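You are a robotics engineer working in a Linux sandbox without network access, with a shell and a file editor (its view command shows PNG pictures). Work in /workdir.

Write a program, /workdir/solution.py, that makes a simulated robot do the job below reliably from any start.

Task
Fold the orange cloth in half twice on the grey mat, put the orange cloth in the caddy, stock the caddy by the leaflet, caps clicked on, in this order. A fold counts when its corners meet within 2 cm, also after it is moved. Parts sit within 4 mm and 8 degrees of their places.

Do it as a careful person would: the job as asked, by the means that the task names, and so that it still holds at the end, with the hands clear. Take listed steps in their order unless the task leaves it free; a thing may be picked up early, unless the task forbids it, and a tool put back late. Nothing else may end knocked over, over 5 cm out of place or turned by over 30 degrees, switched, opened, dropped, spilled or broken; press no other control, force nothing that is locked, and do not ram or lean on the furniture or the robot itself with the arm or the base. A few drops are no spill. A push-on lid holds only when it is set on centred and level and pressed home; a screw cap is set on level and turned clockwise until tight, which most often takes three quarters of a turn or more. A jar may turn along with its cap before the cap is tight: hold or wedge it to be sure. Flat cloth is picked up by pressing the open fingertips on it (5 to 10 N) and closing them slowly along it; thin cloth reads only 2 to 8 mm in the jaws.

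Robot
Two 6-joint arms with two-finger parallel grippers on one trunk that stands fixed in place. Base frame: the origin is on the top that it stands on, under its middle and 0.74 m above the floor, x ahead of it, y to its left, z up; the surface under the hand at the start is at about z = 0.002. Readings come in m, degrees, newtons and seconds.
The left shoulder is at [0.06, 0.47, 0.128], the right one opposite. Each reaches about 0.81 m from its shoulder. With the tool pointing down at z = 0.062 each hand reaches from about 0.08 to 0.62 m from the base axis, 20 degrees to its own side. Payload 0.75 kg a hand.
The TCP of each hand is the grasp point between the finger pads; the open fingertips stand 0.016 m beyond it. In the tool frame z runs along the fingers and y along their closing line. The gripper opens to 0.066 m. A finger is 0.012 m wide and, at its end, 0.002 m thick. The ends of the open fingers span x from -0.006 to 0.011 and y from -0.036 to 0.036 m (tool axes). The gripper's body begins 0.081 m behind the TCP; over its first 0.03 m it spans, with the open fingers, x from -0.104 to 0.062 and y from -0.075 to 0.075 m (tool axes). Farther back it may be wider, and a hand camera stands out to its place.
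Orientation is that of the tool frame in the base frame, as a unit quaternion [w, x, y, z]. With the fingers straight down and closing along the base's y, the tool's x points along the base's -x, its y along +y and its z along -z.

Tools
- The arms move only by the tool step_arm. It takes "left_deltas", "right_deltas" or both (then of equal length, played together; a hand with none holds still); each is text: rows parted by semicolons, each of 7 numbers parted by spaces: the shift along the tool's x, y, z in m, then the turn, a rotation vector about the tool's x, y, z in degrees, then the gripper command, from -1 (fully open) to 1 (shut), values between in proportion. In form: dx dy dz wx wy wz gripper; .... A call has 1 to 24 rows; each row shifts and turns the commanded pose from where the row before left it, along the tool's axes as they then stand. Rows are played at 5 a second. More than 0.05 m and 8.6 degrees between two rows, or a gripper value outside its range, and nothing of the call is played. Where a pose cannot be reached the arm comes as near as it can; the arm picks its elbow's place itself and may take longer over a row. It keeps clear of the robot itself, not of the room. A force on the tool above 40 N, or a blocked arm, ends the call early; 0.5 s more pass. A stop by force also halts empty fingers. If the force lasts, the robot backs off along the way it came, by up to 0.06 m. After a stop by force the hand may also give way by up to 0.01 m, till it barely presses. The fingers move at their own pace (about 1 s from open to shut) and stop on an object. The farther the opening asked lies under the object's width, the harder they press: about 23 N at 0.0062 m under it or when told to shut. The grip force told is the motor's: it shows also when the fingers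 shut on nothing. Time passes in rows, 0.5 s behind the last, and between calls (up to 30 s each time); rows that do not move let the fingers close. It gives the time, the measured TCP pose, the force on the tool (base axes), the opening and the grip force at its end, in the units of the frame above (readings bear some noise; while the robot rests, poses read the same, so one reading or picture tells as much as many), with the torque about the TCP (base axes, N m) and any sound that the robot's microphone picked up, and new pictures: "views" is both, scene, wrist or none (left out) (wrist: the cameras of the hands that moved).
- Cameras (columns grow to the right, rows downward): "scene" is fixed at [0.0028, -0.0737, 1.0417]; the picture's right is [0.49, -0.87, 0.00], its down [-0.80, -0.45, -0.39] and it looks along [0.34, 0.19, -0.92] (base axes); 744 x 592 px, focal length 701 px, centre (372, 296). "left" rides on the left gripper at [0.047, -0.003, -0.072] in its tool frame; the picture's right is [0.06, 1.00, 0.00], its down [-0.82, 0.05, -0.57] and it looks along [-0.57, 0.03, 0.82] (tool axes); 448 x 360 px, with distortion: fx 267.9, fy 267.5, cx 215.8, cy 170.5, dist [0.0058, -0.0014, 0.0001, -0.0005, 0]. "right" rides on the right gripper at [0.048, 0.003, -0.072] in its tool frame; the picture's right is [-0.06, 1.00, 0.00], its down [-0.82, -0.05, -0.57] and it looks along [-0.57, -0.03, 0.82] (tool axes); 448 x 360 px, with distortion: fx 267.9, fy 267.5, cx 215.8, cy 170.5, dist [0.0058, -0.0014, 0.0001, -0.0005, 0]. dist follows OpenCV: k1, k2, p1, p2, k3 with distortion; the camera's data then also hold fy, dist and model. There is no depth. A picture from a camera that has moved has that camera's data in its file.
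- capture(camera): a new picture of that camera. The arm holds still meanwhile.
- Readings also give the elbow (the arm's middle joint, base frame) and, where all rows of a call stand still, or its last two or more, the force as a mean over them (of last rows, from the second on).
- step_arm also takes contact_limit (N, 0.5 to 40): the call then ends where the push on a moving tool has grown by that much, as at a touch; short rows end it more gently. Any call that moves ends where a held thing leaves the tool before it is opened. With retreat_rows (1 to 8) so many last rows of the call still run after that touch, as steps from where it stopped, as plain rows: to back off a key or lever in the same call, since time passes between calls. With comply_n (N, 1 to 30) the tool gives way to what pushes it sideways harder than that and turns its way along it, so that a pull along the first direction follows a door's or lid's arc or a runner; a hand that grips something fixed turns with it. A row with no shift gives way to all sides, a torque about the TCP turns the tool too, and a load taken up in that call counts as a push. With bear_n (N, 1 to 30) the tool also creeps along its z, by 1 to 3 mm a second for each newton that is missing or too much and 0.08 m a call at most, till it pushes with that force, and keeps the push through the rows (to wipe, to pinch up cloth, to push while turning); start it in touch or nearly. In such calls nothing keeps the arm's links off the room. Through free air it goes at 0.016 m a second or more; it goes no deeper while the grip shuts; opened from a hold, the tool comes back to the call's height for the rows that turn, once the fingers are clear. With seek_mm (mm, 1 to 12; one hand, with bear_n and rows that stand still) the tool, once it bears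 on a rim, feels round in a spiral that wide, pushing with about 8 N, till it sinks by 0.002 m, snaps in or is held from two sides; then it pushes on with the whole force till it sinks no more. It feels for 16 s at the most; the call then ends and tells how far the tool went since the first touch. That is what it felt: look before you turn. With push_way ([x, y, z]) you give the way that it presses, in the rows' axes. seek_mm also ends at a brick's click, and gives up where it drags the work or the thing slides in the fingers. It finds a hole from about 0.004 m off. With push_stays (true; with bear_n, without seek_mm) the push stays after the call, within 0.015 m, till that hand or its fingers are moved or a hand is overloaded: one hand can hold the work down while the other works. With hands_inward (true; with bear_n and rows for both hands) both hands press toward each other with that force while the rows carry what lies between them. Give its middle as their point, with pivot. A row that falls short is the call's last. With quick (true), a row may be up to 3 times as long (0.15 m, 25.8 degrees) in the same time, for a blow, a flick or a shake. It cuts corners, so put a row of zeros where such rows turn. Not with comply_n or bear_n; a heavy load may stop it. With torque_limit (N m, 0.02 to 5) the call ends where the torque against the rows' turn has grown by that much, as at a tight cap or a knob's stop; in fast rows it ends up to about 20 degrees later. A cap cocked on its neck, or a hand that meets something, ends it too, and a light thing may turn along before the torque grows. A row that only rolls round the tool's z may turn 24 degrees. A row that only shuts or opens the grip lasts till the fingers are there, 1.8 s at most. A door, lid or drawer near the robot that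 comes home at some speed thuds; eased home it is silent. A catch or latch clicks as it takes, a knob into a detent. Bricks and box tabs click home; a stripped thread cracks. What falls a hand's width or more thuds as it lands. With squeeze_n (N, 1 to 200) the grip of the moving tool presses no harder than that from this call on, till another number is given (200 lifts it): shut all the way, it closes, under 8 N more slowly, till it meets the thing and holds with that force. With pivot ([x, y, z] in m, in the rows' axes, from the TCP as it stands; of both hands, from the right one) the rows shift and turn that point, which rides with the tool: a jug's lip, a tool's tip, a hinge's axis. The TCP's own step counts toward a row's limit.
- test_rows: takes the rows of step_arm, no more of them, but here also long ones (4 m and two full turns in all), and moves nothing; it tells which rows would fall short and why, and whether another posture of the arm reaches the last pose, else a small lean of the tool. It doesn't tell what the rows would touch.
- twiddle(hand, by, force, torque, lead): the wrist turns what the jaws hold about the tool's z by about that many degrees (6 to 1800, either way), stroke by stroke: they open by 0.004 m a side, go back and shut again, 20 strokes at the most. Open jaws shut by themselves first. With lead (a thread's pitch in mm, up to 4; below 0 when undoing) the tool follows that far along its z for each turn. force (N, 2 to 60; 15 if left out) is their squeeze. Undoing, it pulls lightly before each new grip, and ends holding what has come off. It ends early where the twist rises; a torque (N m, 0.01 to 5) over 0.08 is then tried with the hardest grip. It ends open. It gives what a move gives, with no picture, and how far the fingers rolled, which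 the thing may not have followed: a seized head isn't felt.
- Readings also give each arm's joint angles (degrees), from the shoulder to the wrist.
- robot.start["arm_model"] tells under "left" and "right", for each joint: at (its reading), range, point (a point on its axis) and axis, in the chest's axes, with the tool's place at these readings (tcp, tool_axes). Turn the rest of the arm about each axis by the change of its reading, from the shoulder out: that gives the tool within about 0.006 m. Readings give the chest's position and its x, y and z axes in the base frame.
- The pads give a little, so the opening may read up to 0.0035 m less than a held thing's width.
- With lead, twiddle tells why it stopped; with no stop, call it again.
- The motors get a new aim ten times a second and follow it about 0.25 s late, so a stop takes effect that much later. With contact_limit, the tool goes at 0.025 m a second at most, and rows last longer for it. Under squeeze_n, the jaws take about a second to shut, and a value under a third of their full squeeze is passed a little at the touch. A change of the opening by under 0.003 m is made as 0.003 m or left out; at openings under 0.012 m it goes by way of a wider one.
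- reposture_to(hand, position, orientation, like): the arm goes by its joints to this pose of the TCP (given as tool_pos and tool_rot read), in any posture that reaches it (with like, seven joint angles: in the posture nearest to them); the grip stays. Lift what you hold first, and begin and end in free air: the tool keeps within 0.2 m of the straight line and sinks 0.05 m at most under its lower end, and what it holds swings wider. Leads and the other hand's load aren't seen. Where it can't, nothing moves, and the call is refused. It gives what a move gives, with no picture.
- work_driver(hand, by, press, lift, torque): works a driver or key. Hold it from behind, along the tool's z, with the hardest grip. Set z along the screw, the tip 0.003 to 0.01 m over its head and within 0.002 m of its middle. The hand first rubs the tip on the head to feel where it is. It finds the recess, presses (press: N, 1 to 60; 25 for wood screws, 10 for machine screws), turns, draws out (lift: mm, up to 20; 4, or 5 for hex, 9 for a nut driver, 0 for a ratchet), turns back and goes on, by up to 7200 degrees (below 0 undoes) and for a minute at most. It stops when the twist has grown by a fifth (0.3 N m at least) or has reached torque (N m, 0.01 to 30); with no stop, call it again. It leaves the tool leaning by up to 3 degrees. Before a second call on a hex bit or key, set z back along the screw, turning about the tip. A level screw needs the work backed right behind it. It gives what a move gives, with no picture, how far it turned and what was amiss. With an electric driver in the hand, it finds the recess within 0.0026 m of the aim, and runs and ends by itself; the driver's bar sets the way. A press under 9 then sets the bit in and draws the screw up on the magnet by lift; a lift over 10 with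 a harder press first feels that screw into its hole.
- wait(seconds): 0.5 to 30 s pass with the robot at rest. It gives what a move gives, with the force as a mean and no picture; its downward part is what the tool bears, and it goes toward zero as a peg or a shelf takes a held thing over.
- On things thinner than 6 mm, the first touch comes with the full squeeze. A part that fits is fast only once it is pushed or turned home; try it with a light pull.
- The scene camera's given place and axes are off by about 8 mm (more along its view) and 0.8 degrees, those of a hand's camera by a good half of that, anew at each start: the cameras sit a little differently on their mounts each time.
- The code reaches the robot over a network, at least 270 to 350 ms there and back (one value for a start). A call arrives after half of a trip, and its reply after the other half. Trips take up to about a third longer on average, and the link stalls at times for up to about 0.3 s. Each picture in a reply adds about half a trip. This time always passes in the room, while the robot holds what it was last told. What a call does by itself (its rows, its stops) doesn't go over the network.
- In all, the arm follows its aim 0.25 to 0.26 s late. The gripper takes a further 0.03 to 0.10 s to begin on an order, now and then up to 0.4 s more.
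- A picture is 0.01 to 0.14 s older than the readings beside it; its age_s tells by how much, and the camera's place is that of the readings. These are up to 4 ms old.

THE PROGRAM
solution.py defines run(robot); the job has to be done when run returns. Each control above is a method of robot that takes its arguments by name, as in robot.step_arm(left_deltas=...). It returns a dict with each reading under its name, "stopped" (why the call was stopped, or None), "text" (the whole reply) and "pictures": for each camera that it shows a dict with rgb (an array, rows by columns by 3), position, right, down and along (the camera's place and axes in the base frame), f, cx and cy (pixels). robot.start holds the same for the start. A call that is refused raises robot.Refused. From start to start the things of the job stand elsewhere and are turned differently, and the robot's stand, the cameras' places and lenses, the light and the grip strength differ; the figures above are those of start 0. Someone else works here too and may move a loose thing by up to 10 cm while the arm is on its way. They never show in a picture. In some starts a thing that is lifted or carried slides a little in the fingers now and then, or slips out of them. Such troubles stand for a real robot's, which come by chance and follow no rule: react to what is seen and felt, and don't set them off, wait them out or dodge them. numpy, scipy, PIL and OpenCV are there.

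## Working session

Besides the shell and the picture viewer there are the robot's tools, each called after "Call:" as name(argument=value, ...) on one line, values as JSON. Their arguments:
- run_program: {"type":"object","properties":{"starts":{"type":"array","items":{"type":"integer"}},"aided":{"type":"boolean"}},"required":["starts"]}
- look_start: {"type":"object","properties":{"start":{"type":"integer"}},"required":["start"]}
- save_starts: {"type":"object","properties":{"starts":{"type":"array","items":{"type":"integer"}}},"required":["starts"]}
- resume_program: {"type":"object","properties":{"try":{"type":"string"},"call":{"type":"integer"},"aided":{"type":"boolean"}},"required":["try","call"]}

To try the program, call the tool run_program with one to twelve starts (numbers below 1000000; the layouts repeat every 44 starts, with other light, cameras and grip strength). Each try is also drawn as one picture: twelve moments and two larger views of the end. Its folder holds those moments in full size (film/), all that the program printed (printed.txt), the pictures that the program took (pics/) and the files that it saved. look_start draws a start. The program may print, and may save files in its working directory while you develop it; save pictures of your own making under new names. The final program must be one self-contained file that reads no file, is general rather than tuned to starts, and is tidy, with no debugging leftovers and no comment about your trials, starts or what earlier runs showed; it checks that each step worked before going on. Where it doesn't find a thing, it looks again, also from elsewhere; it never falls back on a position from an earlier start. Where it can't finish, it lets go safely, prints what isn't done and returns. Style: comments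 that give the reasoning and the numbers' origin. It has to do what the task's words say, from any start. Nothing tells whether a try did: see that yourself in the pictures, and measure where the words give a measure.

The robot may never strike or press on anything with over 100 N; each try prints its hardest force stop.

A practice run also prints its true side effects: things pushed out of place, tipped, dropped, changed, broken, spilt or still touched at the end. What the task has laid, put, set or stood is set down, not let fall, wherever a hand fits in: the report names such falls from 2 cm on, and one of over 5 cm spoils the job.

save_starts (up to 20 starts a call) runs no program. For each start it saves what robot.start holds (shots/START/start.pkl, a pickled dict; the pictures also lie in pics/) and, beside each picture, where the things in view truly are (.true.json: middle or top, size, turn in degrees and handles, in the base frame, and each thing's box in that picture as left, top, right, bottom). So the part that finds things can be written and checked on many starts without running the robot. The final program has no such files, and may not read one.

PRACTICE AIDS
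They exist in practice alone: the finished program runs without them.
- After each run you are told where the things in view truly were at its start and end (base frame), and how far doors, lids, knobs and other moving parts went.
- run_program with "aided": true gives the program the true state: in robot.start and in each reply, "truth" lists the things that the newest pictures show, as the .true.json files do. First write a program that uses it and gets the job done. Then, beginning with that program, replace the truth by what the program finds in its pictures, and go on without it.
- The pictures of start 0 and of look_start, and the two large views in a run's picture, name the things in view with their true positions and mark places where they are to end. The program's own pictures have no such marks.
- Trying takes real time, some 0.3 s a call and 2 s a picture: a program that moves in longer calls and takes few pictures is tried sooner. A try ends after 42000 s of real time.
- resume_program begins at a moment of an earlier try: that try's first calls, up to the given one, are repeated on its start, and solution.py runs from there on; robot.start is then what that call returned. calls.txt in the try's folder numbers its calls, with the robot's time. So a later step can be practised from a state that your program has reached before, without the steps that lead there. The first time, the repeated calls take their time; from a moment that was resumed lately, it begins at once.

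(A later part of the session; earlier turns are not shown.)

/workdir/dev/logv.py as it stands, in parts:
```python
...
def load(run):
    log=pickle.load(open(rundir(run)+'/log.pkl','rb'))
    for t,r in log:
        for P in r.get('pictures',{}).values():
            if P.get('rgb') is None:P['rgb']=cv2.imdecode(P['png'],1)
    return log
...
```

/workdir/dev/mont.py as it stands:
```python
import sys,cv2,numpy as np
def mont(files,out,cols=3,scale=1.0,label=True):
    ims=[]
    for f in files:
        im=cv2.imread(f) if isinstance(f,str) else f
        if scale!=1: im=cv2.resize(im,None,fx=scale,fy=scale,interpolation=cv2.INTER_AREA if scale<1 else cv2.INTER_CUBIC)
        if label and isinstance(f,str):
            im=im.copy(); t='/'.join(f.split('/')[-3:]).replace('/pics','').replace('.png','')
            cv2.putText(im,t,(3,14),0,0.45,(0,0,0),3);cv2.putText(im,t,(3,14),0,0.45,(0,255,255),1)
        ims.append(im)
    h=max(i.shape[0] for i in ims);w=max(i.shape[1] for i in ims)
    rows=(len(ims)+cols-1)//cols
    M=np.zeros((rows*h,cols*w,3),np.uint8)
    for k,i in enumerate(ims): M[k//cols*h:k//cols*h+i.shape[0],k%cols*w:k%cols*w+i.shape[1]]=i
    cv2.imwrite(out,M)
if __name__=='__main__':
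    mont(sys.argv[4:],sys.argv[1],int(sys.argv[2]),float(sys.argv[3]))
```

View /workdir/dev/v/a.png

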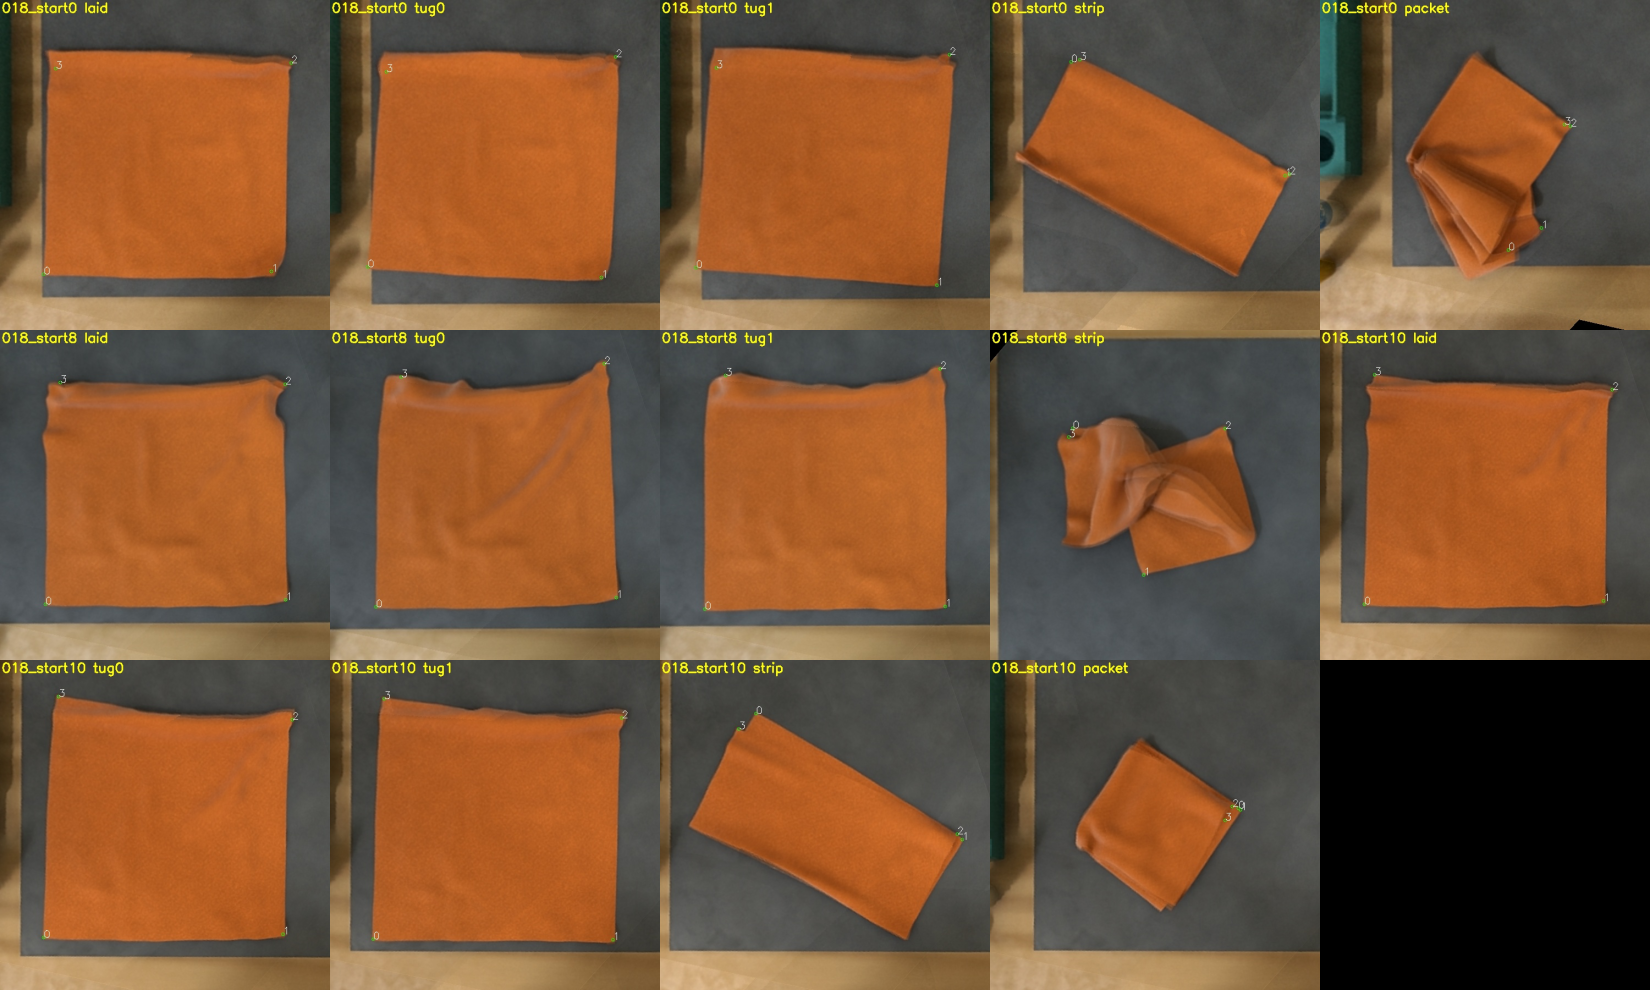

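```bash
cd /workdir; for s in 0 10; do echo "== $s"; awk '/saved strip/,/saved packet/' runs/018_start$s/dbg.txt | grep -E "^ *[0-9]" | cut -c1-125 | sed -n 5,22p; done; echo == 8;  awk '/saved flat/,/saved strip/' runs/018_start8/dbg.txt | grep -E "^ *[0-9]" | cut -c1-125 | sed -n 7,22p; tail -22 runs/018_start7/dbg.txt | head -4 | cut -c1-150;  python dev/logv.py 018_start0,018_start10 99-105 5 0.8 left,right
```

```text
== 0
 94  287 l n4 [ 0.2772 -0.1074  0.0177] e [ 0.5  0.4 -1.8 -0.1 -0.2  0.2] F [0.2, -0.5, 1.8] op 0.0357 0.1  
 94  287 r n4 [ 0.3813 -0.1687  0.0153] e [-1.   0.5 -2.6  0.1  0.1  0.3] F [-1.5, -1.8, 1.0] op 0.0357 0.1  
 95  288 l n2 [ 0.2757 -0.1069  0.0142] e [-0.9  0.9 -1.3  0.3  0.4 -0. ] F [-1.4, 5.1, 1.4] op 0.0357 0.0  
 95  288 r n2 [ 0.3806 -0.1694  0.0132] e [-1.6 -0.1 -0.7 -0.2  0.3 -0.3] F [-2.5, -1.6, 1.3] op 0.0357 0.0  
 96  289 l n2 [ 0.2774 -0.1079  0.0161] e [ 0.7 -0.1  0.6  0.1 -0.2  0.2] F [-1.5, 8.5, 0.1] op 0.0357 0.1  
 96  289 r n2 [ 0.382  -0.1697  0.0136] e [-0.3 -0.5 -0.3 -0.2 -0.1  0.2] F [-2.7, -2.1, -0.2] op 0.0357 0.0  
 97  290 l n2 [ 0.2759 -0.1095  0.0128] e [-0.7 -1.5  1.3 -0.5  0.1 -0.2] F [0.4, -0.2, 2.6] op 0.0357 0.1  
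 97  290 r n2 [ 0.3841 -0.1683  0.0129] e [ 1.6  0.8  3.   0.3 -0.3  0.2] F [0.4, -0.8, 2.3] op 0.0357 0.1  
 98  292 r n5 [ 0.3853 -0.1674  0.0046] e [ 1.2  0.8 -8.3  0.3 -0.2 -0.4] F [-0.5, -0.4, 12.3] op 0.0364 1.2 {'bear_n': 5, 'p
 99  294 r n1 [ 0.3849 -0.1697  0.005 ] e [-0.3 -2.2  0.4 -0.4  0.5 -0.2] F [-3.0, -3.4, 8.8] op 0.0037 22.5 {'bear_n': 5, 'p
100  296 l n5 [ 0.2762 -0.1115  0.0088] e [ 0.4 -2.3 -3.  -0.7 -0.1 -0.2] F [-0.5, -0.2, 5.5] op 0.0357 0.0 {'bear_n': 5, 'pu
101  298 l n1 [ 0.2759 -0.1119  0.0078] e [-0.3 -0.4 -1.1  0.1 -0.3 -0.2] F [-0.5, -0.1, 6.7] op 0.0034 22.8 {'bear_n': 5, 'p
102  300 l n6 [ 0.2785 -0.1036  0.0315] e [  1.9   3.9 -10.9   1.    0.3   0.6] F [-0.1, -0.8, -2.8] op 0.0034 23.1  
102  300 r n6 [ 0.3802 -0.1682  0.0387] e [-2.3  1.  -2.2  0.  -0.3  0.5] F [-0.3, 0.8, -2.7] op 0.002 22.4  
103  303 l n11 [ 0.2777 -0.1071  0.1578] e [ 1.2  0.7 -0.7  0.3  0.3 -0.2] F [2.2, -6.0, -1.6] op 0.0034 23.1  
103  303 r n11 [ 0.3827 -0.1694  0.1576] e [ 0.5 -0.2 -0.9 -0.1  0.4 -0. ] F [0.4, 1.7, -4.0] op 0.002 22.5  
105  308 l n15 [ 0.1755 -0.1836  0.1622] e [-0.9 -0.1  3.6 -0.1 -0.5 -0.2] F [-1.0, 5.1, -1.2] op 0.0031 23.2  
105  308 r n15 [ 0.271  -0.261   0.1593] e [ 1.   0.9  0.8  0.3 -0.2  0.4] F [3.0, 3.4, 1.1] op 0.002 23.0  
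== 10
 97  302 l n4 [ 0.2814 -0.0871  0.0187] e [ 2.2  1.6 -0.4  0.  -0.1 -0.1] F [0.4, -0.7, 2.6] op 0.0361 0.1  
 97  302 r n4 [ 0.3858 -0.1505  0.0184] e [ 0.6  0.2  0.5 -0.   0.2  0. ] F [1.2, 0.8, 2.1] op 0.0356 0.1  
 98  304 l n2 [ 0.2783 -0.089   0.014 ] e [-1.  -0.3 -1.1  0.1 -0.3 -0.1] F [-2.3, 6.3, 0.7] op 0.0361 0.0  
 98  304 r n2 [ 0.3848 -0.1502  0.0126] e [-0.6  0.4 -1.3  0.1 -0.6  0. ] F [0.9, 0.7, 2.2] op 0.0356 0.1  
 99  305 l n2 [ 0.2794 -0.0889  0.0112] e [ 0.1 -0.2  0.1  0.  -0.1 -0.1] F [0.6, -1.4, 3.1] op 0.0361 0.1  
 99  305 r n2 [ 0.3844 -0.1503  0.0094] e [-0.8  0.3 -0.5  0.1 -0.   0.2] F [-4.0, -3.2, 0.0] op 0.0356 0.2  
100  307 r n5 [ 0.3856 -0.1497  0.004 ] e [ 1.2  0.6 -5.4  0.1 -0.  -0. ] F [-4.7, -3.3, 11.9] op 0.0359 0.4 {'bear_n': 5, 'p
101  309 r n1 [ 0.3857 -0.1499  0.0041] e [ 0.1 -0.2  0.1  0.1  0.2 -0.1] F [-5.0, -3.3, 8.8] op 0.0029 33.6 {'bear_n': 5, 'p
102  311 l n5 [ 0.2799 -0.0904  0.0076] e [ 0.5 -1.6 -2.3 -0.3 -0.2 -0.3] F [-2.6, 5.3, 9.0] op 0.0363 0.9 {'bear_n': 5, 'pus
103  317 l n1 [ 0.2849 -0.0893  0.0083] e [ 5.   1.1  0.6 -0.1 -0.1  0.3] F [0.7, 1.9, 7.3] op 0.0022 11.9 {'bear_n': 5, 'pus
104  319 l n6 [ 0.2758 -0.0874  0.0334] e [-3.3  1.3 -8.6  0.4  0.5  0. ] F [1.0, -3.3, -3.7] op 0.0018 10.7  
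104  319 r n6 [ 0.3821 -0.1521  0.0329] e [-3.2 -1.3 -7.9 -0.7  0.1 -0.1] F [-1.0, -0.6, -4.1] op 0.0029 33.1  
105  323 l n11 [ 0.2784 -0.0884  0.1566] e [-0.8  0.3 -1.9  0.4  0.1  0.4] F [0.6, -3.2, -1.7] op 0.0018 10.7  
105  323 r n11 [ 0.386  -0.1511  0.1594] e [ 0.8 -0.4  0.9 -0.1  0.2  0.3] F [1.0, 0.5, -3.5] op 0.0029 33.0  
107  327 l n15 [ 0.1792 -0.1573  0.1613] e [-1.3  0.7  2.7 -0.2 -0.4 -0.4] F [-1.9, 7.7, -1.1] op 0.0018 10.9  
107  327 r n15 [ 0.2744 -0.236   0.1579] e [-0.1  0.8 -0.6  0.3 -0.2 -0.1] F [3.7, 3.8, -0.4] op 0.0029 32.9  
108  331 l n11 [ 0.2465 -0.0819  0.1102] e [ 1.3 -1.1 -0.6 -0.1  0.1  0.3] F [3.8, -8.0, -1.1] op 0.0018 10.6  
108  331 r n11 [ 0.3401 -0.1608  0.1109] e [ 0.9 -1.2  0.1 -0.   0.1  0. ] F [-3.7, -4.8, -0.6] op 0.0029 32.9  
== 8
 79  241 l n2 [0.3418 0.0265 0.0089] e [ 0.1 -0.7  0.9 -0.2 -0.2 -0.1] F [0.4, -0.2, 1.4] op 0.0316 0.0  
 79  241 r n2 [ 0.3486 -0.2336  0.0062] e [-0.3 -1.5 -1.8 -0.1  0.5 -0.2] F [-2.4, -1.8, 0.7] op 0.0321 0.0  
 80  243 l n5 [0.3419 0.0262 0.0039] e [ 0.2 -0.3 -4.9 -0.2  0.2  0.4] F [-0.7, 2.7, 13.6] op 0.0316 0.1 {'bear_n': 5, 'push_
 81  244 l n1 [0.3452 0.0263 0.0038] e [ 3.2  0.3 -0.1 -0.5 -0.2  0.2] F [1.2, -2.1, 5.7] op 0.0019 32.8 {'bear_n': 5, 'push_
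 82  246 r n5 [ 0.349  -0.2337  0.0036] e [ 0.2 -0.  -2.5 -0.2  0.  -0.2] F [-4.4, -3.7, 12.6] op 0.0316 0.1 {'bear_n': 5, 'p
 83  252 r n1 [ 0.3509 -0.2332  0.0039] e [ 1.8  0.4  0.3  0.3 -0.5 -0. ] F [0.9, 0.6, 8.0] op 0.0011 1.5 {'bear_n': 5, 'push
 84  254 l n6 [0.3381 0.0285 0.0371] e [-3.5  1.  -3.   0.9  0.4 -0.4] F [1.4, -0.7, -3.6] op 0.0019 32.9  
 84  254 r n6 [ 0.3478 -0.2328  0.0381] e [-1.2 -0.6 -1.9 -0.3  0.  -0. ] F [0.6, -0.2, -4.3] op 0.0008 0.0  
 85  258 l n11 [0.3408 0.0263 0.1634] e [-1.  -1.1 -0.1  0.3 -0.2 -0.1] F [0.9, -2.2, -2.5] op 0.0019 32.8  
 85  258 r n11 [ 0.348  -0.2303  0.1639] e [-1.   1.8  0.4 -0.1  0.2  0.6] F [0.6, -0.4, -3.1] op 0.0008 0.1  
 86  262 l n17 [ 0.4944 -0.0573  0.1642] e [ 0.3  2.   0.7 -0.4  0.3  0.1] F [-3.6, 3.4, -0.6] op 0.0019 32.7  
 86  262 r n17 [ 0.3711 -0.2888  0.1621] e [-1.2 -0.6 -1.4  0.2  0.2 -0.2] F [5.7, 3.3, 0.7] op 0.0008 0.0  
 87  266 l n11 [ 0.4232 -0.023   0.0748] e [ 0.  -1.5 -1.4 -0.  -0.1  0.2] F [0.3, -0.4, -0.3] op 0.0019 33.1  
 87  266 r n11 [ 0.3032 -0.2519  0.0764] e [ 1.7 -1.2  0.3 -0.1 -0.2 -0.1] F [-0.3, 0.4, 1.2] op 0.0008 0.0  
 88  269 l n10 [0.3475 0.0185 0.0329] e [ 0.2 -0.3  2.9 -0.3 -0.5 -0.1] F [-4.6, 6.8, 0.1] op 0.0019 33.9  
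 88  269 r n10 [ 0.2278 -0.2102  0.031 ] e [ 2.5 -0.   0.9 -0.   0.  -0.1] F [0.8, 1.2, 2.0] op 0.0008 0.0  
  File "<string>", line 61, in spread
  File "solution.py", line 1210, in come_down
    travel(arms, raised(stance, top + 0.03))
    ~~~~~~^^^^^^^^^^^^^^^^^^^^^^^^^^^^^^^^^^
14
```

View /workdir/dev/v/a.png

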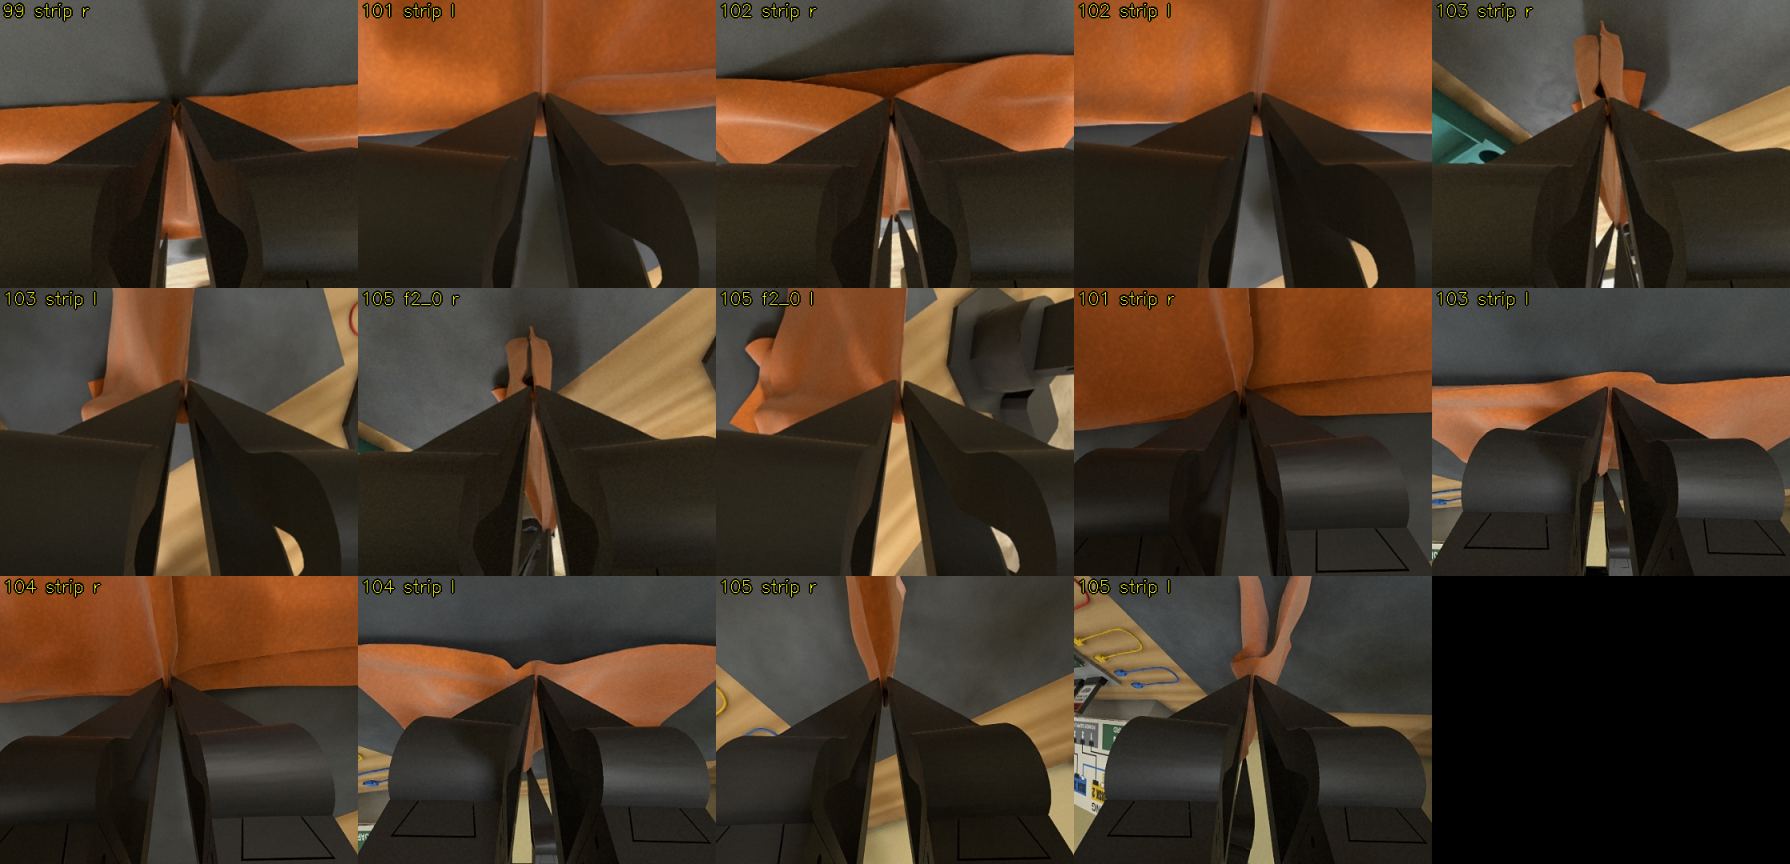

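```bash
cd /workdir; python - <<'E'
import glob,pickle,numpy as np
for f in sorted(glob.glob('runs/01[3-8]_start*/log.pkl'))+sorted(glob.glob('runs/00[7-9]_start*/log.pkl')):
    try:L=pickle.load(open(f,'rb'))
    except Exception as e:continue
    out=[]
    for i,(t,r) in enumerate(L):
        c=r.get('_call')
        if not c or c[0]!='step_arm' or 'bear_n' not in c[1]:continue
        for s in('left','right'):
            d=c[1].get(s+'_deltas')
            if not d:continue
            g=[float(x.split()[-1]) for x in d.split(';')]
            p=[q for _,q in L[:i] if s+'_opening' in q][-1]
            if g[-1]>.95 and p[s+'_opening']>.012:
                out.append('%s n%d %.0fs F%.0f>%.0f %.1f/%.0f'%(s[0],len(g),r['time_s']-p['time_s'],p[s+'_contact_force'][2],r[s+'_contact_force'][2],r[s+'_opening']*1e3,r[s+'_grasp_force']))
    if out:print(f[5:-8],' | '.join(out))
L=pickle.load(open('runs/018_start8/log.pkl','rb'));print(L[83][1]['text'][:1500])
E
```

```text
014_start0 l n1 2s F7>6 2.0/24 | r n1 6s F15>7 7.8/9
015_start0 l n1 6s F11>7 4.1/4 | r n1 6s F16>8 7.8/9
016_start0 l n1 2s F4>5 2.0/23 | r n1 6s F10>7 3.7/10
017_start0 l n1 6s F11>7 4.1/4 | r n1 6s F14>6 7.1/12 | l n1 6s F11>8 2.7/4 | r n1 2s F14>9 2.4/24 | l n1 2s F9>-1 0.0/18 | r n6 2s F14>10 3.4/23
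017_start10 l n1 4s F10>8 2.0/33 | r n1 6s F16>7 2.9/9 | l n1 3s F14>8 2.0/33 | r n1 6s F13>6 2.4/11 | l n1 2s F7>6 2.2/33 | r n6 2s F12>8 1.3/33
017_start7 l n1 6s F11>7 3.0/8 | r n1 6s F9>8 2.3/8 | l n1 6s F10>6 2.6/4 | r n1 3s F13>8 1.6/33 | l n1 2s F12>5 1.8/33 | r n6 2s F13>8 2.5/33
017_start8 l n1 6s F8>7 5.1/4 | r n1 6s F14>7 3.5/4 | l n1 6s F14>7 2.4/14 | r n1 3s F13>12 2.2/32 | l n1 2s F6>7 1.6/33 | r n6 2s F13>8 3.5/33
018_start0 l n1 1s F10>7 2.0/22 | r n1 6s F16>7 5.4/4 | l n1 2s F14>9 2.4/23 | r n1 2s F14>10 2.0/23 | r n1 2s F12>9 3.7/22 | l n1 2s F6>7 3.4/23
018_start10 l n1 2s F12>13 2.0/33 | r n1 6s F15>8 3.5/11 | l n1 2s F12>9 2.0/34 | r n1 2s F15>6 2.2/34 | r n1 3s F12>9 2.9/34 | l n1 6s F9>7 2.2/12
018_start8 l n1 2s F8>9 2.7/33 | r n1 6s F13>7 3.8/6 | l n1 2s F14>6 1.9/33 | r n1 6s F13>8 1.1/2
007_start0 r n8 7s F16>8 4.4/7
008_start0 l n10 4s F-1>8 0.0/18 | r n10 3s F2>2 8.8/2
009_start0 l n4 7s F8>6 2.7/5 | r n4 7s F11>7 4.1/3
time_s: 252.2
left_tool_pos: [0.3444, 0.0169, 0.0199]
left_tool_rot: [0.018, 0.696, 0.718, -0.016]
left_contact_force: [1.7, -1.4, 3.7]
left_torque: [-0.03, -0.05, -0.03]
left_opening: 0.0019
left_grasp_force: 33.1
left_joint angles: [57.4, 41.2, 0.0, 67.3, 1.4, 69.2, -31.4]
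left_elbow: [0.191, 0.2659, 0.315]
right_tool_pos: [0.3516, -0.2312, 0.0188]
right_tool_rot: [0.001, 0.71, -0.704, 0.014]
right_contact_force: [0.9, 0.6, 8.0]
right_torque: [-0.14, 0.09, 0.04]
right_opening: 0.0011
right_grasp_force: 1.5
right_joint angles: [40.1, 15.7, 0.0, 111.7, -2.0, 52.6, -49.2]
right_elbow: [0.1661, -0.3808, 0.4011]
right joints allow a turn about the tool's z of: [220.0, -120.0]
chest position: [0.0001, 0.0001, 0.1278]
chest axes: [[1.0, 0.0, 0.0001], [0.0, 1.0, -0.0001], [-0.0001, 0.0001, 1.0]]
```

```bash
cd /workdir; grep -E "^ *2[6-9] " runs/018_start7/dbg.txt | cut -c1-420; python - <<'E'
import pickle
L=pickle.load(open('runs/018_start7/log.pkl','rb'))
for t,r in L[-3:]:
    if 'left_joint angles' in r:print(r['left_joint angles'],r['right_joint angles'])
E
```

```text
 28   97 l n24 [ 0.4725 -0.0214  0.1816] e [-7.8 23.7 33.2  3.4 -2.9 -6.6] F [-3.8, 3.8, -0.9] op 0.032 0.0  ['left hand out of reach, approached as far as the arm can: row 22 (row 22: the arm is stretched; short by 0.007 m and 2.0 degrees)']
 28   97 r n24 [ 0.4772 -0.2312  0.1753] e [ -9.6 -11.7  29.3  -0.2   0.5  -3.6] F [-7.8, -4.9, -3.8] op 0.032 0.1  ['left hand out of reach, approached as far as the arm can: row 22 (row 22: the arm is stretched; short by 0.007 m and 2.0 degrees)']
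[45.5, 52.9, 0.0, 15.9, 11.6, 89.8, 137.3] [30.2, 25.8, 0.0, 60.3, 2.3, 93.6, -53.1]
```

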